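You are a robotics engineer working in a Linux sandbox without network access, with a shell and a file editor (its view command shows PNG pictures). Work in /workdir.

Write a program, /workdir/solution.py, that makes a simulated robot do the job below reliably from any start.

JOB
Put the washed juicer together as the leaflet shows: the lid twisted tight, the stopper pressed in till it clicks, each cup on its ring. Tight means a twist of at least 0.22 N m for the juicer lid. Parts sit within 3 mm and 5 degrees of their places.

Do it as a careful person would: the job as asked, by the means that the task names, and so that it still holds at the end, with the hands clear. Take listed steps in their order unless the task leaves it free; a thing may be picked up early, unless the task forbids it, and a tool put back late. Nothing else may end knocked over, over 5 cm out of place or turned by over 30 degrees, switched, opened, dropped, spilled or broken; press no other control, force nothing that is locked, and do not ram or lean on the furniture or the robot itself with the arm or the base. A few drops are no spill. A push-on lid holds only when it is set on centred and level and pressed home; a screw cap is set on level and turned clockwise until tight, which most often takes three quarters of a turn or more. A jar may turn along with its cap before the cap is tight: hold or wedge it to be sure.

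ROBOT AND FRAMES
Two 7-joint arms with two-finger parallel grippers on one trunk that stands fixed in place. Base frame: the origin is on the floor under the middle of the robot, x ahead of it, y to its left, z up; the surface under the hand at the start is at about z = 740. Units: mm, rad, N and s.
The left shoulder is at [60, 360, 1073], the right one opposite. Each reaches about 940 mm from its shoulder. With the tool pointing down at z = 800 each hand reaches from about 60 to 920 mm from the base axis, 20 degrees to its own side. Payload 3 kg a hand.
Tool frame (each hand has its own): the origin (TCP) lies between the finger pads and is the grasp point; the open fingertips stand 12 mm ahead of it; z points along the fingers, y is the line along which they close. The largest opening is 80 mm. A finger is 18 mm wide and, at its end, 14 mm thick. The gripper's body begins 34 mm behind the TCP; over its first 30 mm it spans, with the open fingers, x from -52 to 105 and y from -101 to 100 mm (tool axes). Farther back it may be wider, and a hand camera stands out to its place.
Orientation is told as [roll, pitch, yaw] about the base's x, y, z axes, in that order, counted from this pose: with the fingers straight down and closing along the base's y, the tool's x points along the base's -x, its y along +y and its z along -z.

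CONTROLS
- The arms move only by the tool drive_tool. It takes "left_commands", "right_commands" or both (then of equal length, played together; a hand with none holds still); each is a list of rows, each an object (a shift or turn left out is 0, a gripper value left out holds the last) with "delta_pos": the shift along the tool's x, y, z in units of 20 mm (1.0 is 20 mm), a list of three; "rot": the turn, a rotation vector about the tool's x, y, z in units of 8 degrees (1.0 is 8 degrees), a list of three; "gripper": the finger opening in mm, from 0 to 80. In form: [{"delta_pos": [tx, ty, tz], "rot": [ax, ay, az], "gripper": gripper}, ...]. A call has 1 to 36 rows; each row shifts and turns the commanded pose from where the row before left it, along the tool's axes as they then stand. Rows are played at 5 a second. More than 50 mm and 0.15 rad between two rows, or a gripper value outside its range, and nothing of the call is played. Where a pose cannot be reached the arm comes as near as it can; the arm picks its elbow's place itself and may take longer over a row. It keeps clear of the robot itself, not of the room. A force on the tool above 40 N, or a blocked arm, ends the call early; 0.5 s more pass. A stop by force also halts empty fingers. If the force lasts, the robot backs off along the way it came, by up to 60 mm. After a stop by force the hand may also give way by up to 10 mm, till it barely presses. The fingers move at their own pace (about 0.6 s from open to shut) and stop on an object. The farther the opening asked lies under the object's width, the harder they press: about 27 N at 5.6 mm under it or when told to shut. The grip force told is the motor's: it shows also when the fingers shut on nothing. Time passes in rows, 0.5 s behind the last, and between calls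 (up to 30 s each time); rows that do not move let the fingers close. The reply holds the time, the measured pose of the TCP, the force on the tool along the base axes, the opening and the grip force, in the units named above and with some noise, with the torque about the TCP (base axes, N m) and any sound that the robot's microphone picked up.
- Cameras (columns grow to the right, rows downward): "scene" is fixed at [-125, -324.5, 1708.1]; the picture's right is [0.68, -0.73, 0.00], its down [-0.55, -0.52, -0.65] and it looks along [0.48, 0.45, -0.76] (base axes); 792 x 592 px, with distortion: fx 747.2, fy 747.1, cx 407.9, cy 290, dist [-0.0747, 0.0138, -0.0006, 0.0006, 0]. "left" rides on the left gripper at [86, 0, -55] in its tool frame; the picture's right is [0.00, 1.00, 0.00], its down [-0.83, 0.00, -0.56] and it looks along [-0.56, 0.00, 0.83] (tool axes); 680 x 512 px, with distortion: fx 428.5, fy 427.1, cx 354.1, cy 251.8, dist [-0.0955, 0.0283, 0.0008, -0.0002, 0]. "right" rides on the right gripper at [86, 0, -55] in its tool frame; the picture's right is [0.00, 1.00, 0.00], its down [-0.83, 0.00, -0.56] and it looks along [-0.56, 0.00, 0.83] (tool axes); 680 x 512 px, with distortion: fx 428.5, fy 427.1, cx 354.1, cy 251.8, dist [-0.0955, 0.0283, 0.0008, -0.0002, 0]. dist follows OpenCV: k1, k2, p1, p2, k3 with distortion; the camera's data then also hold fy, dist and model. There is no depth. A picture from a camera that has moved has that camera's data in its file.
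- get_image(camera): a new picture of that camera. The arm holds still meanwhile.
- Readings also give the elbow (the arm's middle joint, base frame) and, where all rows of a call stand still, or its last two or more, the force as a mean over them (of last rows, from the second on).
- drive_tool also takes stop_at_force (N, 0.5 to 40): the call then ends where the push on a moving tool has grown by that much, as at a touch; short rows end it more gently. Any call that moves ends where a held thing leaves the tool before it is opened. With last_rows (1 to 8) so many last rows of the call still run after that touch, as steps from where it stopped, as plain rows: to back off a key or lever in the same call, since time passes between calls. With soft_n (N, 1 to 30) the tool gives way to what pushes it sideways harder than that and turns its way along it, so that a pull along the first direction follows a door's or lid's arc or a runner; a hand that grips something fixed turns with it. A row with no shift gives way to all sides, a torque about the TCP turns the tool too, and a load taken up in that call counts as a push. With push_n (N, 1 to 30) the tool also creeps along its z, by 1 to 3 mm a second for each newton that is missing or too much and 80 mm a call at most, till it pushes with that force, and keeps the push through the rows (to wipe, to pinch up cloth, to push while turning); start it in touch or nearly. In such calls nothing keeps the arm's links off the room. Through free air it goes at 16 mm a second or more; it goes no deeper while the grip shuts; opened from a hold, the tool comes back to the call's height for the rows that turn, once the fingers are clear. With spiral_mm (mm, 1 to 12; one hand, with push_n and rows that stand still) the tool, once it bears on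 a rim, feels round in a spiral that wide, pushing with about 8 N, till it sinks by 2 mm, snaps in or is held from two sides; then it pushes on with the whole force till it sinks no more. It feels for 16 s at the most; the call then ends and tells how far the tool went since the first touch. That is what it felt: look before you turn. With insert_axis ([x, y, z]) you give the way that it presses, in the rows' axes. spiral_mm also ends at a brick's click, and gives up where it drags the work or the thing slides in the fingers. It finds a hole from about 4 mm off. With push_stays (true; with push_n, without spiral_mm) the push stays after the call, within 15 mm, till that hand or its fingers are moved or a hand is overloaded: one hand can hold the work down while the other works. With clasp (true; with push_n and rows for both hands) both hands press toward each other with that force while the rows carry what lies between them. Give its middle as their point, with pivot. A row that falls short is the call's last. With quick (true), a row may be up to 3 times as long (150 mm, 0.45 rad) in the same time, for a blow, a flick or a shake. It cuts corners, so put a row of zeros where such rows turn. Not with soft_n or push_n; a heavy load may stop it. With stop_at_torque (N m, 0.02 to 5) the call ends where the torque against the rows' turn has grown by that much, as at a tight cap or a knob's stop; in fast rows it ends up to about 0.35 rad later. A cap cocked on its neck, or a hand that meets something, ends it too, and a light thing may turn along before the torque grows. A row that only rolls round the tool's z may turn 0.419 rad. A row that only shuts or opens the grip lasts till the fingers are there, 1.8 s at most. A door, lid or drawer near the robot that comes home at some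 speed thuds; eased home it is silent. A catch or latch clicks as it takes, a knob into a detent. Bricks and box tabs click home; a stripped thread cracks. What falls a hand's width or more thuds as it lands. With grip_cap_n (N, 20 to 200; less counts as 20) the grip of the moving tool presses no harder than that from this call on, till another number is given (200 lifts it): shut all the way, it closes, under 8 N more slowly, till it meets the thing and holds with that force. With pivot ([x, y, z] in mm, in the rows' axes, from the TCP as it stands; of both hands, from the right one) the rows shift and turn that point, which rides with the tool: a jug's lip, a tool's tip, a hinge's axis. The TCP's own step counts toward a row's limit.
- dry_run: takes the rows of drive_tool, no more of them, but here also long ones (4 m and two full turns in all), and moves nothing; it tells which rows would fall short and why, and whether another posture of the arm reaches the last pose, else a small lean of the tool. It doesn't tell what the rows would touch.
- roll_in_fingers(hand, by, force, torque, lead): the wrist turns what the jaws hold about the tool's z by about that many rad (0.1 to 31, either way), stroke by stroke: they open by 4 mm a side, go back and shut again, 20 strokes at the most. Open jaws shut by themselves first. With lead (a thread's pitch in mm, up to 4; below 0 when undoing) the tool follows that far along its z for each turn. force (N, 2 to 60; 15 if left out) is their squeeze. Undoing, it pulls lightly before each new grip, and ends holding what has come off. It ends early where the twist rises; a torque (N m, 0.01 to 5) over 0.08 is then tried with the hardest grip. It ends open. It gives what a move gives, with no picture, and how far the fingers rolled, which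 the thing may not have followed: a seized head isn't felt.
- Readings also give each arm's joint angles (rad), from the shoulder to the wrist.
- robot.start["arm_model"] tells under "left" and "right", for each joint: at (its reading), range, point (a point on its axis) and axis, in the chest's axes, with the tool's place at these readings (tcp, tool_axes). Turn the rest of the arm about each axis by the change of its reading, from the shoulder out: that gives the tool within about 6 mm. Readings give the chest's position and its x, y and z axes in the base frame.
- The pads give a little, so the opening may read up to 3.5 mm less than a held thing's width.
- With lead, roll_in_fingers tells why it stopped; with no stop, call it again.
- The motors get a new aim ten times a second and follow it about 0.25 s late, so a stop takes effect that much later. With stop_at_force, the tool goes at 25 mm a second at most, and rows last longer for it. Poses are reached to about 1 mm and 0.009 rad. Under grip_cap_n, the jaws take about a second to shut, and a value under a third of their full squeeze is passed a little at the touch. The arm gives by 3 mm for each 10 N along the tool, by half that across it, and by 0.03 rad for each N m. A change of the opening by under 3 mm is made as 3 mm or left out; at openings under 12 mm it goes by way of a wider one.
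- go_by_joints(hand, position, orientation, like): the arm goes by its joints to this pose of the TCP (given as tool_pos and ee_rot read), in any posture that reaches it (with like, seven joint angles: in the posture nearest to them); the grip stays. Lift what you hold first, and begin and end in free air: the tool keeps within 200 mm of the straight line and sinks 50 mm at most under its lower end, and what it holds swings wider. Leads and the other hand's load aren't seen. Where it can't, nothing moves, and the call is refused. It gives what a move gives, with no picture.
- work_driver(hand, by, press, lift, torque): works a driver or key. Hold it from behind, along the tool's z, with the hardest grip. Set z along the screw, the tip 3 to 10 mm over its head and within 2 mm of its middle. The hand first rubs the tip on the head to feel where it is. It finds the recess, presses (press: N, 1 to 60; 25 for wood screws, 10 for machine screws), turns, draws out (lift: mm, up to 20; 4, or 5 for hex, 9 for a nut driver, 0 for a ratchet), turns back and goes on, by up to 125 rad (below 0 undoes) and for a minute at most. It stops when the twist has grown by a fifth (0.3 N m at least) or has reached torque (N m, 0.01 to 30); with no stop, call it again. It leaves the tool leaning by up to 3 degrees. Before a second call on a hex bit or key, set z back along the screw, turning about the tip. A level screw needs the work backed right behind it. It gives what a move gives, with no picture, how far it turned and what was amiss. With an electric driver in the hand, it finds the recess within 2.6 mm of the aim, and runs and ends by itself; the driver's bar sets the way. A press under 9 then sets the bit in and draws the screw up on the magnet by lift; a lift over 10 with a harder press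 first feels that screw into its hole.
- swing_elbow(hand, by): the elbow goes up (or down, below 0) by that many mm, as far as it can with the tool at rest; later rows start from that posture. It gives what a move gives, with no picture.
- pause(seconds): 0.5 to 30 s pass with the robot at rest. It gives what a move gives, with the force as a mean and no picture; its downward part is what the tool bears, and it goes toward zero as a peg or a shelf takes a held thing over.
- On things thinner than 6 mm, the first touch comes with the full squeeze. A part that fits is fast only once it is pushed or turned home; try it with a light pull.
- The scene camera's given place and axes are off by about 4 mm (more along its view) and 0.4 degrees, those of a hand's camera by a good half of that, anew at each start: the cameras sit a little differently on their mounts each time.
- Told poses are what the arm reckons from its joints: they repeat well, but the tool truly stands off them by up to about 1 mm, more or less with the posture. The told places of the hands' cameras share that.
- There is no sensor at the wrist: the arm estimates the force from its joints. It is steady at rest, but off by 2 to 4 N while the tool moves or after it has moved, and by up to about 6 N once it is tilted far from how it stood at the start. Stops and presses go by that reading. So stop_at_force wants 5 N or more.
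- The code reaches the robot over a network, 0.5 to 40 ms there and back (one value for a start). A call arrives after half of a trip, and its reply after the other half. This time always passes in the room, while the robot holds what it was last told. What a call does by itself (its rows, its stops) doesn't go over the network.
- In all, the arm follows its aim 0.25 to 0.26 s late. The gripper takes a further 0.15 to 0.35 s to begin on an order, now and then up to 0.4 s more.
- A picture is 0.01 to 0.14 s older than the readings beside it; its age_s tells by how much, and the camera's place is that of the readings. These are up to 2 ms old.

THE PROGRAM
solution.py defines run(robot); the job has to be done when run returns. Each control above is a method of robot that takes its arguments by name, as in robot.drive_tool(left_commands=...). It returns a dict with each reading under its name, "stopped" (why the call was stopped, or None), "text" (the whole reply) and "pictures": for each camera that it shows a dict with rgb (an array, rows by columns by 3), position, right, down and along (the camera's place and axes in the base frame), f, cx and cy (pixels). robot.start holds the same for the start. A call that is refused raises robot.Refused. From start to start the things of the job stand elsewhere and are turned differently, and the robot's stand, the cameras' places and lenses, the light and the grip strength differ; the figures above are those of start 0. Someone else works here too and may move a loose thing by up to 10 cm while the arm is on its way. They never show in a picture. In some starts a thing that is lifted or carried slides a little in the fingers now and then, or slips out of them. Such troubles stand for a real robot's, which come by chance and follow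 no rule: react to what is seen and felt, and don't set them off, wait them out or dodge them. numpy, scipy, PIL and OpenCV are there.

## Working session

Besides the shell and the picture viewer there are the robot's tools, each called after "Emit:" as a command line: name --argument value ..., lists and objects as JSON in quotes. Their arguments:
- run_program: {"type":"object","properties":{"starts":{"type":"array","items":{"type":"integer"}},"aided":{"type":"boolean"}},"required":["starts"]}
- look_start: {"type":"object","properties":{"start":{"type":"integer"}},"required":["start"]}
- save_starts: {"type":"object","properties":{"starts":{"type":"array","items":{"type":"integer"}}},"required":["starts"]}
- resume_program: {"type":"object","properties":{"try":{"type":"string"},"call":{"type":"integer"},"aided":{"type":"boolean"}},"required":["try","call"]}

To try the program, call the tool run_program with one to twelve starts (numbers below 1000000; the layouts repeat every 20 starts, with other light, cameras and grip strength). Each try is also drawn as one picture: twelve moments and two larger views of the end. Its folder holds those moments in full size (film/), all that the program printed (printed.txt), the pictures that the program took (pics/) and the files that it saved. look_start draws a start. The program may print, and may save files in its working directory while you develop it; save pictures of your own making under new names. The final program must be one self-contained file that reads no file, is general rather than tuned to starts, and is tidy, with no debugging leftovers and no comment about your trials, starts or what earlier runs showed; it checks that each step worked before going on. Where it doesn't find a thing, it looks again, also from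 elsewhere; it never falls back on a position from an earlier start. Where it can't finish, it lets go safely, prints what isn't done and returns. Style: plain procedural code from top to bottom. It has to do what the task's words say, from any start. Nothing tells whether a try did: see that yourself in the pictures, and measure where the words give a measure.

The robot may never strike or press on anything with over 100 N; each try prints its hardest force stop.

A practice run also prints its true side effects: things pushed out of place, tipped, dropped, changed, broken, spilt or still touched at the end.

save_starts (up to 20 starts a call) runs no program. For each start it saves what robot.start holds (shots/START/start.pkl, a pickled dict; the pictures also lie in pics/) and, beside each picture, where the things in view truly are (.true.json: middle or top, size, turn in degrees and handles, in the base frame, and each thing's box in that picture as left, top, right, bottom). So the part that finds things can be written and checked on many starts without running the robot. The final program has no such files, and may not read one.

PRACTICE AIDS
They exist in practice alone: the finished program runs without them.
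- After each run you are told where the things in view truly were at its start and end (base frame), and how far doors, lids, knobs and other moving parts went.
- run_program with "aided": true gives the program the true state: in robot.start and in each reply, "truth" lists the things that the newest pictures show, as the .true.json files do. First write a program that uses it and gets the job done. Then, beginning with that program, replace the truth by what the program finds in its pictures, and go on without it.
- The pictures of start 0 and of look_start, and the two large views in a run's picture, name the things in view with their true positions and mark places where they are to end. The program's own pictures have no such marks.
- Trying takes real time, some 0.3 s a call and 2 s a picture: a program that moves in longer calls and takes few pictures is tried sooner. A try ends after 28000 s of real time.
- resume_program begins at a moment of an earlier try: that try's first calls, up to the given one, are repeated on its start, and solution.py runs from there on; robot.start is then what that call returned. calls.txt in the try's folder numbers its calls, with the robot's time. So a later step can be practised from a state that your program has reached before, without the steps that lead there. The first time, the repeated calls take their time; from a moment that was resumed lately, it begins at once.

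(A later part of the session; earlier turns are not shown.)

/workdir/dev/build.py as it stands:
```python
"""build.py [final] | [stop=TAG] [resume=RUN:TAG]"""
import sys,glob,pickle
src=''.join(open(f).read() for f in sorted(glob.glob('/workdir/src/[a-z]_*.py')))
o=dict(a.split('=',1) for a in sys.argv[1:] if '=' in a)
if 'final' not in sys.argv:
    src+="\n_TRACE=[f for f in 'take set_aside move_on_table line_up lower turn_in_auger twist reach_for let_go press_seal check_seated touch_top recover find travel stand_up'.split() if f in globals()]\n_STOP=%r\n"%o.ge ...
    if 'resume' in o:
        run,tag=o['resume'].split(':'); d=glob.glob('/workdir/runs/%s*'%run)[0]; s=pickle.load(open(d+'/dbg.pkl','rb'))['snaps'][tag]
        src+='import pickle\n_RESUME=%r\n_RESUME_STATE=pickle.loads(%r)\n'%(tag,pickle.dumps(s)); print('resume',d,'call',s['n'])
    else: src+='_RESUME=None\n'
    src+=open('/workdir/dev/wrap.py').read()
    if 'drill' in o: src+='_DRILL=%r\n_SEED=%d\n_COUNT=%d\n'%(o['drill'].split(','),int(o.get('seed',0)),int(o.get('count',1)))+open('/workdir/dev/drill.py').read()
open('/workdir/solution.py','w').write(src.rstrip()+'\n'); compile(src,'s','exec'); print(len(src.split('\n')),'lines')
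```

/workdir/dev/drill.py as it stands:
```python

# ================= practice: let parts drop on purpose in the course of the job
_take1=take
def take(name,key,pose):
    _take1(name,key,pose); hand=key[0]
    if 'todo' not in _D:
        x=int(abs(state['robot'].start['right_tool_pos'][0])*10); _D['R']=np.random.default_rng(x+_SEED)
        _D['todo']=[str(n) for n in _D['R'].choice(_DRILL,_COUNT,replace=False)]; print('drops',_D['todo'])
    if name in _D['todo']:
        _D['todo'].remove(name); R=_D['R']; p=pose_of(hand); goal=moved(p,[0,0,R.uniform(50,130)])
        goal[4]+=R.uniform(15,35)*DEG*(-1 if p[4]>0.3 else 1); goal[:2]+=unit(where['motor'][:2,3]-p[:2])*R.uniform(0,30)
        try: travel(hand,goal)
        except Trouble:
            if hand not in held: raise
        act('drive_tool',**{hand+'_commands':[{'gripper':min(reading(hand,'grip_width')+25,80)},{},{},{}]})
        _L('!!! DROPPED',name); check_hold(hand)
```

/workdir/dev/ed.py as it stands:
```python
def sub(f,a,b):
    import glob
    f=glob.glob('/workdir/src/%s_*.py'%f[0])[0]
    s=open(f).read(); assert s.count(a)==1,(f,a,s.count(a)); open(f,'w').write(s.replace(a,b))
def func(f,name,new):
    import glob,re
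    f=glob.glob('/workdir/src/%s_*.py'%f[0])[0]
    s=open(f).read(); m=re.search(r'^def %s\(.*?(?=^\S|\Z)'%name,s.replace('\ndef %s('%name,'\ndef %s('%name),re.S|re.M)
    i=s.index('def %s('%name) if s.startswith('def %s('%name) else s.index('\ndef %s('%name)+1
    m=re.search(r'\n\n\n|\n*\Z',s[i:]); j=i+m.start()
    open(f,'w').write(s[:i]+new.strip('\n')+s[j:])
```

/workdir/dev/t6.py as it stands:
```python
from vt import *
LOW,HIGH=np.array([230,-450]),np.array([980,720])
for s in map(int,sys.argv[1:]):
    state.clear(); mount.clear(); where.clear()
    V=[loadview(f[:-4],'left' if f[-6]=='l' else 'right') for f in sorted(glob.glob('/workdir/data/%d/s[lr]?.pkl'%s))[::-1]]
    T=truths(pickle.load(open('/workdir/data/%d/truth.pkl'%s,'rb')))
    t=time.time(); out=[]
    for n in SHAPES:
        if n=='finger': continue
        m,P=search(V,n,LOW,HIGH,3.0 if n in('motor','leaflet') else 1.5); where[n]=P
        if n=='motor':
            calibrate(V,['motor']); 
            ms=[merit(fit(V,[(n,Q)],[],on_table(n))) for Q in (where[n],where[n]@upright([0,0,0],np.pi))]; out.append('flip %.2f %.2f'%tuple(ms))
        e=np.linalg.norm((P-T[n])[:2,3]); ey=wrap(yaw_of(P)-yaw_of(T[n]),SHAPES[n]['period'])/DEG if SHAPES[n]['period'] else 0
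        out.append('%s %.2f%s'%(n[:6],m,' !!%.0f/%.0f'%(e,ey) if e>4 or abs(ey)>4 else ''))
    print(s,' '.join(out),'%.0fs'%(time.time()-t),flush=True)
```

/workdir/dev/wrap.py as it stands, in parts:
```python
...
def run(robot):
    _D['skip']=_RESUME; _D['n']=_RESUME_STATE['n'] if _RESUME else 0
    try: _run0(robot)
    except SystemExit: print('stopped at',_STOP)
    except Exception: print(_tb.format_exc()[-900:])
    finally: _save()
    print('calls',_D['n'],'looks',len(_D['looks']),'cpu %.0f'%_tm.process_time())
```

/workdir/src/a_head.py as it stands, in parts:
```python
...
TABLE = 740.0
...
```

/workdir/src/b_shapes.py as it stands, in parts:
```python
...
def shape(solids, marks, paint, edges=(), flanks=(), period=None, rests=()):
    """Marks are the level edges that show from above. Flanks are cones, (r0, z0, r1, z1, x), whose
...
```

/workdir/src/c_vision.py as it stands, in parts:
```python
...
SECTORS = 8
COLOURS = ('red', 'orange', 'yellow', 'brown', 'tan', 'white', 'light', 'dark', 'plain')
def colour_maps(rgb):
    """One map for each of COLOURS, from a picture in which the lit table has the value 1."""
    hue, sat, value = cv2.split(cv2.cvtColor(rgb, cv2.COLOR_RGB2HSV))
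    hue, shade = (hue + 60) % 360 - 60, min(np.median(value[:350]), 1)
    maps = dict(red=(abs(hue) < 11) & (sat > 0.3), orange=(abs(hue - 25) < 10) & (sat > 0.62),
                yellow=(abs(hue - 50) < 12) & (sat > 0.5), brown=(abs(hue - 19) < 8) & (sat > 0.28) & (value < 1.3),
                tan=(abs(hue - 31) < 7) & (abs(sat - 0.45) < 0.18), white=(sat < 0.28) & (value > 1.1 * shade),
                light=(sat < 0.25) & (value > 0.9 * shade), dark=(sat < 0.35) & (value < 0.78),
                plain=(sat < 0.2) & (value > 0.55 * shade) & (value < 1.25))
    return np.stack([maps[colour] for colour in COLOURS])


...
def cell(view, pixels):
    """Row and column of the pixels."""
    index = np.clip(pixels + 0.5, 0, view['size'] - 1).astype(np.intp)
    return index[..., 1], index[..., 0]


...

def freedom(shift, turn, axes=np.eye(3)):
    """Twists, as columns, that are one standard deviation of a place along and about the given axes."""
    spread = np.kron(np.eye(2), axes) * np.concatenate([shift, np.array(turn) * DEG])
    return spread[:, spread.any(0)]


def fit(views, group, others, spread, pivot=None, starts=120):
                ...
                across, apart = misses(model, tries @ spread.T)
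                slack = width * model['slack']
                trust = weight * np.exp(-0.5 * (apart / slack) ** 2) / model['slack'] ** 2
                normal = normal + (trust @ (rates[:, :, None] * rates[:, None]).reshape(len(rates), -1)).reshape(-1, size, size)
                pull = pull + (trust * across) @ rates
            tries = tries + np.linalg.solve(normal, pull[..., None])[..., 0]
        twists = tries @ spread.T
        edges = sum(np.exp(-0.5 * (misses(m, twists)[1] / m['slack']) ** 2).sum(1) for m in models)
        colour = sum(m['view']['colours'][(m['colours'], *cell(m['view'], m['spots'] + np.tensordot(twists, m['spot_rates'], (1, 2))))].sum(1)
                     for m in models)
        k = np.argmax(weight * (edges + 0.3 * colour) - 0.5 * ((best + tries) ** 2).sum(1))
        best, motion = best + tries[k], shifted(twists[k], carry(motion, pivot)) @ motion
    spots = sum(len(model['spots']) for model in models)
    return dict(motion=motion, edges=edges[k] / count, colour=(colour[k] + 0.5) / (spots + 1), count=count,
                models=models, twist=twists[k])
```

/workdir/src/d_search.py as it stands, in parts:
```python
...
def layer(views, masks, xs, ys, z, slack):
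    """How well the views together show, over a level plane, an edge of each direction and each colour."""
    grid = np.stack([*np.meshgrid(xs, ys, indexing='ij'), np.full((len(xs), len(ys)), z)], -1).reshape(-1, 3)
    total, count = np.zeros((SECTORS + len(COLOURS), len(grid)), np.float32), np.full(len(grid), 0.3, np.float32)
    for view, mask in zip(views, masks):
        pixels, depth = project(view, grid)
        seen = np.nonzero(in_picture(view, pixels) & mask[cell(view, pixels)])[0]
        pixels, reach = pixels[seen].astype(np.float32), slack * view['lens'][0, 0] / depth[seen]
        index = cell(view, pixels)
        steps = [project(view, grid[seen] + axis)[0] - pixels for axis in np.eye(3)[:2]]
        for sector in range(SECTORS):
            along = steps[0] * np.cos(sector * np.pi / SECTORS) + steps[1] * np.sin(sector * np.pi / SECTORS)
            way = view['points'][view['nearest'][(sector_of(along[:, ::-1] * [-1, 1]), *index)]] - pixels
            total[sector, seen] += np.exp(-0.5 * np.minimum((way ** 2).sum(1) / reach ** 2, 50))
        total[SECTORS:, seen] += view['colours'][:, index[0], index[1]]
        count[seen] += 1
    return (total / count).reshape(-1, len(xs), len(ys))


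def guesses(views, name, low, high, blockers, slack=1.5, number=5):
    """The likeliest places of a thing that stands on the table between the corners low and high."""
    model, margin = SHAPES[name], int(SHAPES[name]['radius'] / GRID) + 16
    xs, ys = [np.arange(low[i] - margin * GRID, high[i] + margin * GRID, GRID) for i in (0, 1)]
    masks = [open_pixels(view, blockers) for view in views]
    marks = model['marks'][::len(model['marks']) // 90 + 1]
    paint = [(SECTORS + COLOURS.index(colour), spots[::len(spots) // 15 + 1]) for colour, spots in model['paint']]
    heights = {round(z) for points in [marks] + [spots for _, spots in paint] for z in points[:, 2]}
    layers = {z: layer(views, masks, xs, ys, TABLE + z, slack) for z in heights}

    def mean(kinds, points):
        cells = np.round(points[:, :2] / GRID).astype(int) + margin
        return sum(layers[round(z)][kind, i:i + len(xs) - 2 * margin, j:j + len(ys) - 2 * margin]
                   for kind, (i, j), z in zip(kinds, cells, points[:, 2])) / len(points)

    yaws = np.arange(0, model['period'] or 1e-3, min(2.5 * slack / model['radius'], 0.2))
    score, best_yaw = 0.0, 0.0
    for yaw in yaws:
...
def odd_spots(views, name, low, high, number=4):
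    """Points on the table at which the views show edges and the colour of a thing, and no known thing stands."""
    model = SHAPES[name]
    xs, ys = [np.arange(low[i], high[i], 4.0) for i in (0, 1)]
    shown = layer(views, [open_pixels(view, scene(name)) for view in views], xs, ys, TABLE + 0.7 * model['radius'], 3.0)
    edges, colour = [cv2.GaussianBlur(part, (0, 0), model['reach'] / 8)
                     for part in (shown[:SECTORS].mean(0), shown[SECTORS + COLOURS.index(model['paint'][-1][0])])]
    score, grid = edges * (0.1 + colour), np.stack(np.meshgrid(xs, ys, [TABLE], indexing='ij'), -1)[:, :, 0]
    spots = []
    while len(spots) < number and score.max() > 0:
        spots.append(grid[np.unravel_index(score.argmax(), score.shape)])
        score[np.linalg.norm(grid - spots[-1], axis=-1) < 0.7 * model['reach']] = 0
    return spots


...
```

```bash
cd /workdir/dev; export OMP_NUM_THREADS=1 OPENBLAS_NUM_THREADS=1; grep -n "colours" *.py | grep -v '^_e' | head; cat > _e.py <<'E'
from ed import *
sub('c','''    """One map for each of COLOURS, from a picture in which the lit table has the value 1."""''','''    """A map with one bit for each of COLOURS, from a picture in which the lit table has the value 1."""''')
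sub('c','''    return np.stack([maps[colour] for colour in COLOURS])''','''    return sum(maps[colour].astype(np.uint16) << bit for bit, colour in enumerate(COLOURS))''')
sub('c','''        colour = sum(m['view']['colours'][(m['colours'], *cell(m['view'], m['spots'] + np.tensordot(twists, m['spot_rates'], (1, 2))))].sum(1)
                     for m in models)
''','''        colour = sum(colours_met(m, twists) for m in models)
''')
sub('c','''def freedom(''','''def colours_met(model, twists):
    """For each twist: how many of the expected coloured points show their colour."""
    view, pixels = model['view'], model['spots'] + np.tensordot(twists, model['spot_rates'], (1, 2))
    return (view['colours'][cell(view, pixels)] >> model['colours'] & 1).sum(1)


def freedom(''')
sub('d','''        total[SECTORS:, seen] += view['colours'][:, index[0], index[1]]
        count[seen] += 1
    return (total / count).reshape(-1, len(xs), len(ys))''','''        total[SECTORS:, seen] += view['colours'][index] >> np.arange(len(COLOURS))[:, None] & 1
        count[seen] += 1
    return np.round(255 * total / count).astype(np.uint8).reshape(-1, len(xs), len(ys))''')
sub('d','''    """How well the views together show, over a level plane, an edge of each direction and each colour."""''','''    """How well the views together show an edge of each direction, and each colour, over a level plane:
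    from 0 to 255."""''')
sub('d','''    layers = {z: layer(views, masks, xs, ys, TABLE + z, slack) for z in heights}
''','''    strips = np.array_split(xs, len(xs) // 80 + 1)
    layers = {z: np.hstack([layer(views, masks, strip, ys, TABLE + z, slack) for strip in strips]) for z in heights}
''')
sub('d','''        return sum(layers[round(z)][kind, i:i + len(xs) - 2 * margin, j:j + len(ys) - 2 * margin]
                   for kind, (i, j), z in zip(kinds, cells, points[:, 2])) / len(points)
''','''        total = np.zeros((len(xs) - 2 * margin, len(ys) - 2 * margin), np.uint16)
        for kind, (i, j), z in zip(kinds, cells, points[:, 2]):
            total += layers[round(z)][kind, i:i + len(total), j:j + total.shape[1]]
        return total / (255 * len(points))
''')
sub('d','''TABLE + 0.7 * model['radius'], 3.0)
''','''TABLE + 0.7 * model['radius'], 3.0) / 255
''')
E
python _e.py; python - <<'E'
import subprocess,resource,time
t=time.time()
r=subprocess.run(['python','t6.py','20'],capture_output=True,text=True); print(r.stdout[-600:],r.stderr[-600:])
print(resource.getrusage(resource.RUSAGE_CHILDREN).ru_maxrss/1024,'MB',time.time()-t)
E
```

```text
t5.py:20:                    ST[n,c].append(np.append(np.median(x,0),v['colours'][(COLOURS.index(c),*cell(v,project(v,p[ok])[0]))].mean()))
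20 flip 0.65 0.57 motor 0.57 leafle 0.71 block 0.65 hopper 0.82 bowl 0.57 seal 0.69 gate 0.83 stoppe 0.52 auger 0.46 cage 0.73 strain 0.62 lid 0.50 pulp c 0.43 !!5/0 pusher 0.50 juice  0.19 !!383/0 45s
 
256.84765625 MB 47.78831219673157
```

```bash
cd /workdir; rm -rf runs/027_*; python dev/build.py "drill=gate,gate,stopper,stopper,auger,pusher,strainer,hopper,pulp cup,juice cup" seed=1 count=1; (while true; do free -m | awk '/Mem/{print $3}'; sleep 20; done > /tmp/mem.txt 2>&1 &) 
```

```text
1814 lines
```

Emit:
run_program --starts '[61,63,85,66,67,69,70,71]' --aided true

```text
start 61: the program ran to its end; ended at 531 s after 351 calls; force stops 0; side effects: ju gate is still touched; picture: runs/028_start61/film.png
truly, at the start (base frame, mm): juicer motor middle [536.0, 108.0, 803.0], turned -98.0 degrees; juicer bowl middle [690.0, 415.0, 765.0], turned -118.0 degrees; shaft seal middle [336.0, -111.0, 746.0], turned 107.0 degrees; sweeper cage middle [341.0, 234.0, 767.0], turned -150.0 degrees; juice strainer middle [450.0, 390.0, 772.0], turned -52.0 degrees; juicer auger middle [302.0, 119.0, 777.0], turned 89.0 degrees; feed hopper middle [498.0, -328.0, 762.0], turned -68.0 degrees; food pusher middle [308.0, 36.0, 784.0], turned 18.0 degrees; pulp gate middle [468.0, 292.0, 756.0], turned 54.0 degrees; juice cup middle [449.0, 518.0, 778.0], turned -92.0 degrees; pulp cup middle [463.0, -203.0, 778.0], turned -43.0 degrees; juicer lid middle [612.0, -135.0, 787.0], turned 104.0 degrees; spout stopper middle [374.0, -253.0, 752.0], turned 101.0 degrees; juicer leaflet middle [802.0, 22.0, 873.0], turned -90.0 degrees
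truly, at the end (base frame, mm): juicer motor middle [536.0, 108.0, 803.0], turned -98.0 degrees; juicer bowl middle [532.0, 110.0, 860.0], turned -98.0 degrees; sweeper cage middle [536.0, 106.0, 866.0], turned 154.0 degrees; juice strainer middle [535.0, 106.0, 871.0], turned -134.0 degrees; juicer auger middle [536.0, 108.0, 885.0], turned 82.0 degrees; feed hopper middle [498.0, -328.0, 762.0], turned -68.0 degrees; food pusher middle [308.0, 36.0, 784.0], turned 18.0 degrees; pulp gate middle [484.0, 361.0, 1251.0], turned 1.0 degrees; juice cup middle [449.0, 518.0, 778.0], turned -92.0 degrees; pulp cup middle [463.0, -203.0, 778.0], turned -43.0 degrees; juicer lid middle [536.0, 107.0, 922.0], turned -83.0 degrees; spout stopper middle [374.0, -253.0, 752.0], turned 101.0 degrees
drops ['gate']
Trouble: the gate is not in the left hand
Trouble: no room on the table for the gate
Trouble: no room on the table for the gate
Trouble: no room on the table for the gate
Trouble: no room on the table for the gate
Trouble: no room on the table for the gate
Trouble: no room on the table for the gate
Trouble: no room on the table for the gate
Trouble: no room on the table for the gate
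Trouble: no room on the table for the gate
Trouble: no room on the table for the gate
Trouble: no room on the table for the gate
Trouble: no room on the table for the gate
Trouble: no room on the table for the gate
Trouble: no room on the table for the gate
Trouble: no room on the table for the gate
Not done: gate, stopper, hopper, pusher, pulp cup, juice cup
calls 351 looks 68 cpu 173

start 63: the program ran to its end; ended at 557 s after 352 calls; force stops 0; side effects: none; picture: runs/028_start63/film.png
truly, at the start (base frame, mm): juicer motor middle [518.0, 47.0, 803.0], turned -88.0 degrees; juicer bowl middle [595.0, 347.0, 765.0], turned -85.0 degrees; shaft seal middle [317.0, 69.0, 746.0], turned -78.0 degrees; sweeper cage middle [412.0, 297.0, 767.0], turned -90.0 degrees; juice strainer middle [455.0, 407.0, 772.0], turned 174.0 degrees; juicer auger middle [476.0, -350.0, 777.0], turned -97.0 degrees; feed hopper middle [642.0, -343.0, 762.0], turned -63.0 degrees; food pusher middle [480.0, -262.0, 784.0], turned 22.0 degrees; pulp gate middle [740.0, -212.0, 756.0], turned 28.0 degrees; juice cup middle [564.0, 513.0, 778.0], turned 70.0 degrees; pulp cup middle [606.0, -158.0, 778.0], turned -52.0 degrees; juicer lid middle [333.0, -154.0, 787.0], turned 96.0 degrees; spout stopper middle [625.0, 106.0, 752.0], turned 138.0 degrees; juicer leaflet middle [806.0, 56.0, 873.0], turned -91.0 degrees
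truly, at the end (base frame, mm): juicer motor middle [518.0, 47.0, 803.0], turned -88.0 degrees; juicer bowl middle [514.0, 49.0, 860.0], turned -88.0 degrees; sweeper cage middle [518.0, 47.0, 866.0], turned -149.0 degrees; juice strainer middle [517.0, 48.0, 871.0], turned 102.0 degrees; juicer auger middle [518.0, 47.0, 885.0], turned -93.0 degrees; feed hopper middle [642.0, -343.0, 762.0], turned -63.0 degrees; food pusher middle [480.0, -262.0, 784.0], turned 22.0 degrees; pulp gate middle [687.0, -66.0, 745.0], turned 6.0 degrees; juice cup middle [564.0, 513.0, 778.0], turned 70.0 degrees; pulp cup middle [606.0, -158.0, 778.0], turned -52.0 degrees; juicer lid middle [518.0, 47.0, 922.0], turned -82.0 degrees; spout stopper middle [625.0, 106.0, 752.0], turned 138.0 degrees
drops ['gate']
Trouble: the left hand was stopped on its way
Trouble: the left hand was stopped on its way
Trouble: the gate is not in the right hand
Trouble: the gate is not as wide as it should be
Trouble: no hand can get at the gate
Trouble: no hand can get at the gate
Trouble: no hand can get at the gate
Trouble: no hand can get at the gate
Not done: gate, stopper, hopper, pusher, pulp cup, juice cup
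calls 352 looks 70 cpu 173

start 85: the program ran to its end; ended at 459 s after 293 calls; force stops 0; side effects: none; picture: runs/028_start85/film.png
truly, at the start (base frame, mm): juicer motor middle [626.0, -21.0, 803.0], turned -90.0 degrees; juicer bowl middle [716.0, 300.0, 765.0], turned -112.0 degrees; shaft seal middle [411.0, 142.0, 746.0], turned 143.0 degrees; sweeper cage middle [558.0, 257.0, 767.0], turned 99.0 degrees; juice strainer middle [500.0, 452.0, 772.0], turned -91.0 degrees; juicer auger middle [406.0, -13.0, 777.0], turned -141.0 degrees; feed hopper middle [618.0, -442.0, 762.0], turned 71.0 degrees; food pusher middle [392.0, -216.0, 784.0], turned -176.0 degrees; pulp gate middle [725.0, -10.0, 756.0], turned 26.0 degrees; juice cup middle [430.0, 265.0, 778.0], turned -53.0 degrees; pulp cup middle [536.0, -318.0, 778.0], turned 12.0 degrees; juicer lid middle [663.0, -265.0, 787.0], turned 80.0 degrees; spout stopper middle [474.0, 134.0, 752.0], turned 65.0 degrees; stopper block middle [485.0, 0.0, 749.0], turned -90.0 degrees
truly, at the end (base frame, mm): juicer motor middle [626.0, -21.0, 803.0], turned -90.0 degrees; juicer bowl middle [622.0, -19.0, 860.0], turned -90.0 degrees; sweeper cage middle [625.0, -22.0, 866.0], turned 128.0 degrees; juice strainer middle [625.0, -24.0, 871.0], turned 44.0 degrees; juicer auger middle [625.0, -21.0, 885.0], turned -144.0 degrees; feed hopper middle [618.0, -442.0, 762.0], turned 71.0 degrees; food pusher middle [392.0, -216.0, 784.0], turned -176.0 degrees; pulp gate middle [773.0, -97.0, 745.0], turned -86.0 degrees; juice cup middle [430.0, 265.0, 778.0], turned -53.0 degrees; pulp cup middle [536.0, -318.0, 778.0], turned 12.0 degrees; juicer lid middle [625.0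, -22.0, 922.0], turned -100.0 degrees; spout stopper middle [474.0, 134.0, 752.0], turned 65.0 degrees
drops ['gate']
Trouble: the gate is not in the right hand
Trouble: no hand can get at the gate
Trouble: no hand can get at the gate
Trouble: no hand can get at the gate
Trouble: no hand can get at the gate
Trouble: no hand can get at the gate
Trouble: no hand can get at the gate
Trouble: no hand can get at the gate
Trouble: no hand can get at the gate
Not done: gate, stopper, hopper, pusher, pulp cup, juice cup
calls 293 looks 57 cpu 149

start 66: the program ran to its end; ended at 1455 s after 1188 calls; force stops 1, the hardest at 40 N; side effects: none; picture: runs/028_start66/film.png
truly, at the start (base frame, mm): juicer motor middle [528.0, -15.0, 803.0], turned -89.0 degrees; juicer bowl middle [575.0, 342.0, 765.0], turned -94.0 degrees; shaft seal middle [311.0, 233.0, 746.0], turned -86.0 degrees; sweeper cage middle [348.0, 129.0, 767.0], turned 160.0 degrees; juice strainer middle [398.0, 384.0, 772.0], turned 111.0 degrees; juicer auger middle [387.0, -130.0, 777.0], turned 84.0 degrees; feed hopper middle [459.0, -422.0, 762.0], turned 94.0 degrees; food pusher middle [375.0, -231.0, 784.0], turned -73.0 degrees; pulp gate middle [630.0, -99.0, 756.0], turned -168.0 degrees; juice cup middle [608.0, 499.0, 778.0], turned -8.0 degrees; pulp cup middle [480.0, -236.0, 778.0], turned -57.0 degrees; juicer lid middle [597.0, -266.0, 787.0], turned 83.0 degrees; spout stopper middle [290.0, 2.0, 752.0], turned -96.0 degrees; juicer leaflet middle [772.0, 40.0, 873.0], turned -94.0 degrees; stopper block middle [385.0, 0.0, 749.0], turned -90.0 degrees
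truly, at the end (base frame, mm): juicer motor middle [528.0, -15.0, 803.0], turned -89.0 degrees; juicer bowl middle [523.0, -12.0, 860.0], turned -87.0 degrees; sweeper cage middle [527.0, -15.0, 866.0], turned 161.0 degrees; juice strainer middle [527.0, -14.0, 871.0], turned 61.0 degrees; juicer auger middle [528.0, -16.0, 885.0], turned 90.0 degrees; feed hopper middle [528.0, -14.0, 980.0], turned 154.0 degrees; food pusher middle [528.0, -14.0, 972.0], turned -73.0 degrees; pulp gate middle [531.0, -96.0, 864.0], turned -87.0 degrees; juice cup middle [431.0, 235.0, 778.0], turned 1.0 degrees; pulp cup middle [529.0, -115.0, 785.0], turned -131.0 degrees; juicer lid middle [527.0, -15.0, 922.0], turned -94.0 degrees; spout stopper middle [523.0, 74.0, 865.0], turned 58.0 degrees
drops ['juice cup']
Trouble: the gate does not go on to its seat
Trouble: the gate does not go on to its seat
Trouble: the juice cup is not in the left hand
Trouble: the juice cup does not go on to its seat
Trouble: the juice cup does not go on to its seat
Trouble: the juice cup does not go on to its seat
Trouble: the juice cup does not go on to its seat
Trouble: the juice cup does not go on to its seat
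Trouble: the juice cup does not go on to its seat
Trouble: the juice cup does not go on to its seat
Not done: juice cup
calls 1188 looks 204 cpu 202

start 67: the program ran to its end; ended at 671 s after 477 calls; force stops 0; side effects: none; picture: runs/028_start67/film.png
truly, at the start (base frame, mm): juicer motor middle [512.0, 45.0, 803.0], turned -92.0 degrees; juicer bowl middle [597.0, 325.0, 765.0], turned -112.0 degrees; shaft seal middle [334.0, -54.0, 746.0], turned -166.0 degrees; sweeper cage middle [343.0, 191.0, 767.0], turned -141.0 degrees; juice strainer middle [447.0, 358.0, 772.0], turned 84.0 degrees; juicer auger middle [320.0, -417.0, 777.0], turned 59.0 degrees; feed hopper middle [616.0, -390.0, 762.0], turned 175.0 degrees; food pusher middle [464.0, -340.0, 784.0], turned -124.0 degrees; pulp gate middle [388.0, -14.0, 756.0], turned 179.0 degrees; juice cup middle [418.0, 493.0, 778.0], turned 52.0 degrees; pulp cup middle [426.0, -224.0, 778.0], turned -53.0 degrees; juicer lid middle [555.0, -222.0, 787.0], turned 88.0 degrees; spout stopper middle [624.0, 18.0, 752.0], turned 166.0 degrees; juicer leaflet middle [768.0, -74.0, 873.0], turned -92.0 degrees; stopper block middle [385.0, 50.0, 749.0], turned -90.0 degrees
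truly, at the end (base frame, mm): juicer motor middle [512.0, 45.0, 803.0], turned -92.0 degrees; juicer bowl middle [508.0, 47.0, 860.0], turned -92.0 degrees; sweeper cage middle [511.0, 43.0, 866.0], turned 173.0 degrees; juice strainer middle [511.0, 43.0, 871.0], turned 37.0 degrees; juicer auger middle [512.0, 45.0, 885.0], turned -27.0 degrees; feed hopper middle [616.0, -390.0, 762.0], turned 175.0 degrees; food pusher middle [464.0, -340.0, 784.0], turned -124.0 degrees; pulp gate middle [507.0, -38.0, 864.0], turned 88.0 degrees; juice cup middle [418.0, 493.0, 778.0], turned 52.0 degrees; pulp cup middle [426.0, -224.0, 778.0], turned -53.0 degrees; juicer lid middle [511.0, 44.0, 922.0], turned -94.0 degrees; spout stopper middle [624.0, 18.0, 752.0], turned 166.0 degrees
Trouble: the left hand was stopped on its way
drops ['stopper']
Trouble: the left hand was stopped on its way
Trouble: the left hand was stopped on its way
Trouble: the left hand was stopped on its way
Trouble: the left hand was stopped on its way
Trouble: the left hand was stopped on its way
Trouble: the left hand was stopped on its way
Trouble: the left hand was stopped on its way
Trouble: the left hand was stopped on its way
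Trouble: the left hand was stopped on its way
Trouble: the left hand was stopped on its way
Trouble: the left hand was stopped on its way
Trouble: the left hand was stopped on its way
Trouble: the left hand was stopped on its way
Trouble: the left hand was stopped on its way
Trouble: the left hand was stopped on its way
Trouble: the left hand was stopped on its way
Trouble: the left hand was stopped on its way
Trouble: the left hand was stopped on its way
Trouble: something is in the way to the stopper
Not done: stopper, hopper, pusher, pulp cup, juice cup
calls 477 looks 70 cpu 148

start 69: the program ran to its end; ended at 1007 s after 657 calls; force stops 0; side effects: none; picture: runs/028_start69/film.png
truly, at the start (base frame, mm): juicer motor middle [697.0, 72.0, 803.0], turned -76.0 degrees; juicer bowl middle [831.0, 360.0, 765.0], turned 114.0 degrees; shaft seal middle [468.0, 16.0, 746.0], turned -164.0 degrees; sweeper cage middle [568.0, 375.0, 767.0], turned 175.0 degrees; juice strainer middle [459.0, 152.0, 772.0], turned -151.0 degrees; juicer auger middle [536.0, -112.0, 777.0], turned -163.0 degrees; feed hopper middle [861.0, -345.0, 762.0], turned 118.0 degrees; food pusher middle [504.0, -245.0, 784.0], turned 131.0 degrees; pulp gate middle [544.0, 208.0, 756.0], turned 97.0 degrees; juice cup middle [644.0, 495.0, 778.0], turned 156.0 degrees; pulp cup middle [608.0, -332.0, 778.0], turned 34.0 degrees; juicer lid middle [678.0, -171.0, 787.0], turned 2.0 degrees; spout stopper middle [662.0, 264.0, 752.0], turned 1.0 degrees; stopper block middle [535.0, 50.0, 749.0], turned -90.0 degrees
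truly, at the end (base frame, mm): juicer motor middle [697.0, 72.0, 803.0], turned -76.0 degrees; juicer bowl middle [693.0, 75.0, 860.0], turned -76.0 degrees; sweeper cage middle [698.0, 73.0, 866.0], turned -140.0 degrees; juice strainer middle [697.0, 73.0, 871.0], turned -76.0 degrees; juicer auger middle [697.0, 72.0, 885.0], turned 167.0 degrees; feed hopper middle [698.0, 73.0, 980.0], turned -178.0 degrees; food pusher middle [698.0, 74.0, 971.0], turned 148.0 degrees; pulp gate middle [717.0, -6.0, 864.0], turned 103.0 degrees; juice cup middle [673.0, 169.0, 785.0], turned -55.0 degrees; pulp cup middle [722.0, -25.0, 785.0], turned -26.0 degrees; juicer lid middle [697.0, 73.0, 922.0], turned -164.0 degrees; spout stopper middle [676.0, 159.0, 865.0], turned 1.0 degrees
drops ['pulp cup']
Trouble: the auger is not where it was
Trouble: the gate is not in the right hand
Trouble: the hopper is not in the right hand
Trouble: the pusher is not in the left hand
Trouble: the pulp cup is not in the right hand
The juicer is put together.
calls 657 looks 118 cpu 205

start 70: the program ran to its end; ended at 1057 s after 719 calls; force stops 0; side effects: none; picture: runs/028_start70/film.png
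truly, at the start (base frame, mm): juicer motor middle [530.0, 7.0, 803.0], turned -89.0 degrees; juicer bowl middle [573.0, 289.0, 765.0], turned -87.0 degrees; shaft seal middle [311.0, 32.0, 746.0], turned 117.0 degrees; sweeper cage middle [337.0, 246.0, 767.0], turned 93.0 degrees; juicer auger middle [348.0, -95.0, 777.0], turned 61.0 degrees; feed hopper middle [369.0, -196.0, 762.0], turned 178.0 degrees; food pusher middle [496.0, -426.0, 784.0], turned 33.0 degrees; pulp gate middle [636.0, 5.0, 756.0], turned -37.0 degrees; juice cup middle [528.0, 468.0, 778.0], turned -78.0 degrees; pulp cup middle [387.0, -447.0, 778.0], turned -82.0 degrees; juicer lid middle [514.0, -278.0, 787.0], turned 153.0 degrees; spout stopper middle [347.0, 85.0, 752.0], turned -12.0 degrees; juicer leaflet middle [767.0, 20.0, 873.0], turned -91.0 degrees; stopper block middle [385.0, 0.0, 749.0], turned -90.0 degrees
truly, at the end (base frame, mm): juicer motor middle [530.0, 7.0, 803.0], turned -89.0 degrees; juicer bowl middle [525.0, 10.0, 860.0], turned -89.0 degrees; sweeper cage middle [528.0, 6.0, 866.0], turned 49.0 degrees; juice strainer middle [528.0, 7.0, 871.0], turned 104.0 degrees; juicer auger middle [530.0, 7.0, 885.0], turned 34.0 degrees; feed hopper middle [528.0, 7.0, 980.0], turned 178.0 degrees; food pusher middle [528.0, 7.0, 971.0], turned 94.0 degrees; pulp gate middle [530.0, -75.0, 864.0], turned -89.0 degrees; juice cup middle [528.0, 106.0, 785.0], turned 42.0 degrees; pulp cup middle [531.0, -92.0, 785.0], turned -60.0 degrees; juicer lid middle [529.0, 7.0, 922.0], turned -26.0 degrees; spout stopper middle [528.0, 96.0, 865.0], turned 124.0 degrees
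drops ['pulp cup']
Trouble: the auger is not where it was
Trouble: the pulp cup is not in the right hand
Trouble: the pulp cup is not where it was
Trouble: no clear way for the left hand
The juicer is put together.
calls 719 looks 128 cpu 198

start 71: the program ran to its end; ended at 781 s after 559 calls; force stops 0; side effects: none; picture: runs/028_start71/film.png
truly, at the start (base frame, mm): juicer motor middle [568.0, 36.0, 803.0], turned -91.0 degrees; juicer bowl middle [581.0, 318.0, 765.0], turned -72.0 degrees; shaft seal middle [372.0, 114.0, 746.0], turned 92.0 degrees; sweeper cage middle [394.0, 245.0, 767.0], turned -93.0 degrees; juicer auger middle [370.0, -207.0, 777.0], turned 86.0 degrees; feed hopper middle [678.0, -345.0, 762.0], turned 167.0 degrees; food pusher middle [466.0, -180.0, 784.0], turned 32.0 degrees; pulp gate middle [665.0, 122.0, 756.0], turned -126.0 degrees; juice cup middle [496.0, 518.0, 778.0], turned 13.0 degrees; pulp cup middle [497.0, -353.0, 778.0], turned 30.0 degrees; juicer lid middle [619.0, -187.0, 787.0], turned -101.0 degrees; spout stopper middle [411.0, -32.0, 752.0], turned -171.0 degrees; stopper block middle [435.0, 50.0, 749.0], turned -90.0 degrees; juicer leaflet middle [813.0, 125.0, 873.0], turned -84.0 degrees
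truly, at the end (base frame, mm): juicer motor middle [568.0, 36.0, 803.0], turned -91.0 degrees; juicer bowl middle [563.0, 39.0, 860.0], turned -93.0 degrees; sweeper cage middle [567.0, 35.0, 866.0], turned -141.0 degrees; juice strainer middle [566.0, 35.0, 871.0], turned 174.0 degrees; juicer auger middle [567.0, 36.0, 885.0], turned 86.0 degrees; feed hopper middle [567.0, 36.0, 980.0], turned -148.0 degrees; food pusher middle [567.0, 35.0, 972.0], turned 31.0 degrees; pulp gate middle [562.0, -46.0, 864.0], turned -94.0 degrees; juice cup middle [569.0, 136.0, 785.0], turned 71.0 degrees; pulp cup middle [566.0, -64.0, 785.0], turned -46.0 degrees; juicer lid middle [567.0, 36.0, 922.0], turned 76.0 degrees; spout stopper middle [572.0, 124.0, 865.0], turned -142.0 degrees
drops ['juice cup']
Trouble: the seal is not where it was
Trouble: the juice cup is not in the left hand
The juicer is put together.
calls 559 looks 101 cpu 165
```

```bash
cd /workdir; pkill -f "free -m" ; sort -n /tmp/mem.txt | tail -1; for s in 63 67; do echo == $s; grep -nE '===== |!!!' runs/028_start$s/log.txt | grep -v make_room | cut -c1-120 | head -30; done; grep -B7 -A3 -m1 '!!!' runs/028_start67/log.txt | cut -c1-330
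```

```text
1936
== 63
1:   0    0.0 ===== survey cpu 1
86:  72  117.6 ===== put_on bowl cpu 115
123:  98  160.8 ===== put_on seal cpu 118
164: 128  201.9 ===== press_seal cpu 120
176: 137  212.2 ===== put_on cage cpu 120
218: 168  255.6 ===== put_on strainer cpu 123
252: 191  287.5 ===== put_on auger cpu 125
292: 220  326.6 ===== put_on lid cpu 127
328: 245  360.7 ===== tighten_lid cpu 131
357: 269  404.8 ===== put_on gate cpu 133
363: 272  410.4 !!! travel the left hand was stopped on its way
371: 276  417.8 !!! travel the left hand was stopped on its way
394: 294  443.0 !!! DROPPED gate
395: 295  445.1 !!! move_on_table the gate is not in the right hand
433: 327  494.0 !!! take the gate is not as wide as it should be
457: 347  530.4 !!! move_on_table no hand can get at the gate
461: 348  538.2 !!! move_on_table no hand can get at the gate
465: 349  544.3 !!! move_on_table no hand can get at the gate
469: 350  549.7 !!! move_on_table no hand can get at the gate
470: 350  549.7 ===== park left cpu 173
471: 350  549.7 ===== park right cpu 173
== 67
1:   0    0.0 ===== survey cpu 1
80:  67  101.7 ===== put_on bowl cpu 110
87:  71  121.2 !!! travel the left hand was stopped on its way
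128: 100  157.4 ===== put_on seal cpu 113
170: 131  193.8 ===== press_seal cpu 115
182: 140  204.6 ===== put_on cage cpu 115
188: 143  210.1 !!! travel the left hand was stopped on its way
232: 175  252.0 ===== put_on strainer cpu 118
270: 202  290.2 ===== put_on auger cpu 120
276: 204  294.7 !!! travel the left hand was stopped on its way
285: 208  302.2 !!! travel the left hand was stopped on its way
293: 211  305.5 !!! travel the left hand was stopped on its way
335: 244  349.8 !!! travel the left hand was stopped on its way
388: 284  399.1 ===== put_on lid cpu 127
427: 312  434.2 ===== tighten_lid cpu 130
434: 317  441.6 !!! travel the left hand was stopped on its way
463: 340  481.8 ===== put_on gate cpu 132
469: 342  488.4 !!! travel the left hand was stopped on its way
510: 374  529.0 !!! travel the left hand was stopped on its way
518: 378  535.9 !!! travel the left hand was stopped on its way
527: 382  541.2 !!! travel the left hand was stopped on its way
536: 386  546.5 !!! travel the left hand was stopped on its way
607: 440  616.7 ===== put_on stopper cpu 144
616: 445  625.9 !!! travel the left hand was stopped on its way
624: 448  629.2 !!! travel the left hand was stopped on its way
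632: 451  632.4 !!! travel the left hand was stopped on its way
641: 455  638.8 !!! travel the left hand was stopped on its way
649: 458  642.0 !!! travel the left hand was stopped on its way
657: 461  645.6 !!! travel the left hand was stopped on its way
665: 464  648.9 !!! travel the left hand was stopped on its way
  67  101.7 ===== put_on bowl cpu 110
  67  101.7 take bowl ('left', (40, 3, 0, 48.25), 0, 1, 60)
  67  101.7 reach_for bowl left
  68  116.0      . l 1 [217.2, -314.9, 940.2] [-0.1, -10.0, -45.3] F [1.4, -0.6, -0.9] Tz -0.04 w 24.1 0.0 el 159 
  68  116.0 travel left
  70  116.8      . l 0 [217.2, -314.8, 940.2] [-0.1, -10.0, -45.3] F [1.3, -0.6, -0.9] Tz -0.03 w 24.1 0.1 el 160 left hand out of reach, approached as far as the arm can: row 1
  71  121.2      . l 20 [499.2, 133.3, 941.2] [-0.4, -3.2, -49.6] F [1.0, -0.5, -1.2] Tz 0.0 w 24.1 0.2 el 204 the left forearm leant on something, up to 50 N | hardest press of base, trunk or arm so far: 35 N | stops so far: 1 | stopped in row 15 (left hand): 
  71  121.2 !!! travel the left hand was stopped on its way
  71  121.2 recover
  72  124.1      . l 5 [498.9, 133.5, 1001.2] [-0.4, -3.2, -49.6] F [0.5, -0.1, -0.3] Tz -0.12 w 24.1 0.1 el 205 hardest press of base, trunk or arm so far: 35 N | stops so far: 1
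  72  124.1 take bowl ('left', (40, 3, 0, 48.25), 0, 1, 120)
```

```bash
cd /workdir; sed -n 52,80p runs/028_start67/log.txt | cut -c1-250; echo; sed -n 357,375p runs/028_start63/log.txt | cut -c1-420; grep -E 'out of reach|leant|refused' runs/028_start67/log.txt | cut -c1-200 | head -20
```

```text
  52   51.8    search juice cup q 0.58 [417.9, 492.7] ERR [-0.1, -0.3, -1.3] yaw 0.0 truetilt 0 age 0
  52   51.8 find auger
  52   51.8 travel right
  54   86.2      . r 19 [480.8, -359.4, 1260.5] [-0.3, 0.3, -0.1] F [-2.1, -1.7, 0.3] Tz -0.12 w 80.1 0.2 el 28 
  54   86.2 travel left
  55   86.2    dry run refused left [421.4, -314.4, 940.0, 0.0, -0.2, -2.4] left hand would fall short: row 7, 8 (row 7: the arm would meet the other arm; short by 44.0 mm and 0.157 rad; another posture of the arm reaches the last pose)
  56   86.2    dry run refused left [421.4, -314.4, 940.0, 0.0, -0.2, -2.4] left hand would fall short: row 7 (row 7: the arm would meet the other arm; short by 17.0 mm and 0.052 rad; another posture of the arm reaches the last pose)
  58   92.9      . l 30 [420.7, -315.6, 942.0] [0.1, -10.1, -135.1] F [0.4, 0.0, 0.7] Tz 0.09 w 80.1 0.0 el 76 
  59   94.1      . l 0 [420.3, -315.8, 942.1] [0.1, -10.2, -135.1] F [0.7, -0.5, 0.4] Tz -0.15 w 80.1 0.1 el 37 left hand out of reach, approached as far as the arm can: row 1
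  60   94.1 travel left
  62   96.7      . l 9 [320.3, -271.2, 939.3] [0.5, -9.9, -90.0] F [0.4, -1.9, 1.2] Tz -0.18 w 80.1 0.1 el 24 
  63   96.7 travel left
  65  100.8      . l 9 [216.7, -315.0, 940.2] [0.0, -9.9, -45.1] F [2.1, -0.8, -0.5] Tz -0.05 w 80.1 0.0 el 159 
  66  101.7      . l 0 [217.2, -314.8, 940.2] [-0.1, -10.0, -45.3] F [1.5, -0.6, -0.9] Tz -0.04 w 80.1 0.0 el 160 left hand out of reach, approached as far as the arm can: row 1
  67  101.7    search auger q 0.60 [319.4, -417.4] ERR [-0.6, -0.4, -0.2] yaw 0.0 truetilt 0 age 0
  67  101.7    fallen auger q 0.23 tilt 120 ERR [0.5, 15.6, -7.0] yaw 0.0 truetilt 0 age 0 spots [[318.0, -426.0], [330.0, -454.0], [330.0, -398.0], [298.0, -450.0]] cpu 7
  67  101.7 ===== make_room bowl cpu 105
  67  101.7 ===== make_room seal cpu 106
  67  101.7 ===== make_room cage cpu 106
  67  101.7 ===== make_room strainer cpu 107
  67  101.7 ===== make_room auger cpu 107
  67  101.7 ===== make_room lid cpu 107
  67  101.7 ===== make_room gate cpu 108
  67  101.7 ===== make_room stopper cpu 108
  67  101.7 ===== make_room hopper cpu 109
  67  101.7 ===== make_room pusher cpu 109
  67  101.7 ===== make_room pulp cup cpu 110
  67  101.7 ===== make_room juice cup cpu 110
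  67  101.7 ===== put_on bowl cpu 110

 269  404.8 ===== put_on gate cpu 133
 269  404.8 take gate ('right', (26.3, 27, 9, 0), -15, 0, 0)
 269  404.8 reach_for gate right
 269  404.8 travel left
 271  406.7      . l 0 [517.5, 46.8, 1030.5] [-0.1, -0.1, -129.8] F [0.2, -0.1, -1.7] Tz 0.03 w 70.1 0.1 el 73 left hand out of reach, approached as far as the arm can: row 1
 272  410.4      . l 25 [488.7, 295.3, 1029.4] [-0.1, -0.3, -26.1] F [1.7, -0.7, -1.8] Tz 0.09 w 70.1 0.0 el 129 the left forearm leant on something, up to 13 N | stops so far: 1 | stopped in row 16 (left hand): the arm was blocked; the commanded pose is now the 
 272  410.4 !!! travel the left hand was stopped on its way
 272  410.4 recover
 273  412.8      . l 5 [487.9, 294.6, 1039.8] [0.3, 0.0, -26.4] F [0.8, -0.3, -0.1] Tz 0.03 w 70.1 0.0 el 117 the left forearm leant on something, up to 61 N | hardest press of base, trunk or arm so far: 59 N | stops so far: 2 | stopped in row 2 (left hand): t
 273  412.8 take gate ('right', (26.3, 27, 9, 0), -15, 0, 0)
 273  412.8 reach_for gate right
 273  412.8 travel left
 275  414.2      . l 0 [487.7, 294.0, 1039.8] [0.4, 0.0, -26.4] F [-0.6, -0.8, -1.1] Tz 0.07 w 70.1 0.1 el 63 left hand out of reach, approached as far as the arm can: row 1 | hardest press of base, trunk or arm so far: 59 N | stops so far: 2
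 276  417.8      . l 11 [480.5, 362.4, 1118.3] [-0.1, 0.0, -0.1] F [-0.2, -0.6, -1.5] Tz 0.1 w 70.1 0.0 el 117 the left forearm leant on something, up to 73 N | hardest press of base, trunk or arm so far: 70 N | stops so far: 3 | stopped in row 9 (left hand): t
 276  417.8 !!! travel the left hand was stopped on its way
 276  417.8 recover
 276  417.8 move_on_table gate
 276  417.8 take gate ('right', (26.3, 27, 9, 0), 0, 0, 0)
 276  417.8 reach_for gate right
  55   86.2    dry run refused left [421.4, -314.4, 940.0, 0.0, -0.2, -2.4] left hand would fall short: row 7, 8 (row 7: the arm would meet the other arm; short by 44.0 mm and 0.157 rad; another postu
  56   86.2    dry run refused left [421.4, -314.4, 940.0, 0.0, -0.2, -2.4] left hand would fall short: row 7 (row 7: the arm would meet the other arm; short by 17.0 mm and 0.052 rad; another posture 
  59   94.1      . l 0 [420.3, -315.8, 942.1] [0.1, -10.2, -135.1] F [0.7, -0.5, 0.4] Tz -0.15 w 80.1 0.1 el 37 left hand out of reach, approached as far as the arm can: row 1
  66  101.7      . l 0 [217.2, -314.8, 940.2] [-0.1, -10.0, -45.3] F [1.5, -0.6, -0.9] Tz -0.04 w 80.1 0.0 el 160 left hand out of reach, approached as far as the arm can: row 1
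  70  116.8      . l 0 [217.2, -314.8, 940.2] [-0.1, -10.0, -45.3] F [1.3, -0.6, -0.9] Tz -0.03 w 24.1 0.1 el 160 left hand out of reach, approached as far as the arm can: row 1
  71  121.2      . l 20 [499.2, 133.3, 941.2] [-0.4, -3.2, -49.6] F [1.0, -0.5, -1.2] Tz 0.0 w 24.1 0.2 el 204 the left forearm leant on something, up to 50 N | hardest press of base, trunk or arm so 
  74  126.0      . l 0 [498.7, 132.6, 1001.3] [-0.4, -3.2, -49.6] F [0.4, 0.0, 0.7] Tz -0.09 w 24.1 0.1 el 38 left hand out of reach, approached as far as the arm can: row 1 | hardest press of base, t
  77  131.0      . l 0 [591.5, 368.4, 855.7] [0.2, 0.0, 8.3] F [0.6, 1.9, 0.0] Tz 0.03 w 24.1 0.0 el 46 left hand out of reach, approached as far as the arm can: row 1 | hardest press of base, trunk o
  87  140.9      . l 0 [590.0, 369.9, 810.6] [0.2, -0.3, 8.8] F [0.7, -0.4, -1.7] Tz -0.06 w 3.2 40.1 el 84 left hand out of reach, approached as far as the arm can: row 1 | hardest press of base, tru
 105  163.3      . l 0 [333.6, -54.7, 832.7] [-0.2, 0.2, 0.1] F [1.0, 0.8, -0.2] Tz -0.16 w 54.2 0.2 el 48 left hand out of reach, approached as far as the arm can: row 1 | hardest press of base, trun
 115  173.3      . l 0 [334.5, -54.3, 788.1] [0.5, 0.1, 0.2] F [0.4, 0.9, 0.3] Tz -0.15 w 33.5 5.4 el 72 left hand out of reach, approached as far as the arm can: row 1 | hardest press of base, trunk 
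 117  177.2      . l 0 [511.0, 45.3, 917.6] [-0.2, -0.2, -1.9] F [2.2, 2.4, 1.2] Tz -0.07 w 33.5 4.5 el 50 left hand out of reach, approached as far as the arm can: row 1 | hardest press of base, trun
 134  196.8      . l 0 [509.8, 44.2, 918.5] [-0.4, 0.5, -2.0] F [-0.3, -0.2, 1.1] Tz -0.04 w 21.2 0.0 el 32 left hand out of reach, approached as far as the arm can: row 1 | hardest press of base, tru
 142  206.1      . l 0 [511.3, 44.8, 916.9] [-0.2, -0.1, -2.0] F [0.7, 0.2, -0.9] Tz -0.08 w 21.2 0.1 el 32 left hand out of reach, approached as far as the arm can: row 1 | hardest press of base, tru
 143  210.1      . l 19 [483.0, 345.4, 1026.6] [0.0, 0.1, -0.3] F [0.8, 0.5, -1.6] Tz -0.05 w 21.2 0.1 el 116 the left forearm leant on something, up to 36 N | hardest press of base, trunk or arm so f
 144  213.3      . l 5 [482.9, 343.2, 1067.1] [0.5, 0.3, -0.6] F [0.8, 0.7, 1.0] Tz 0.03 w 21.2 0.1 el 116 the left forearm leant on something, up to 57 N | hardest press of base, trunk or arm so far:
 147  216.1      . l 0 [483.0, 343.4, 1066.8] [0.5, 0.3, -0.6] F [-0.3, 1.3, -0.1] Tz -0.01 w 25.3 0.0 el 52 left hand out of reach, approached as far as the arm can: row 1 | hardest press of base, tr
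 149  219.6      . l 0 [373.2, 160.4, 1015.8] [0.1, 0.0, 45.1] F [0.6, 0.1, 1.4] Tz -0.05 w 25.3 0.0 el 82 left hand out of reach, approached as far as the arm can: row 1 | hardest press of base, trun
 161  234.2      . l 0 [511.8, 0.9, 973.7] [-0.2, 0.1, -0.7] F [-0.4, 1.3, -0.1] Tz -0.02 w 3.9 39.6 el 55 left hand out of reach, approached as far as the arm can: row 1 | hardest press of base, trun
 179  258.2      . l 0 [473.2, 330.4, 975.8] [0.2, -0.1, 45.1] F [0.5, 0.7, 0.9] Tz 0.14 w 24.0 0.0 el 53 left hand out of reach, approached as far as the arm can: row 1 | hardest press of base, trunk
```

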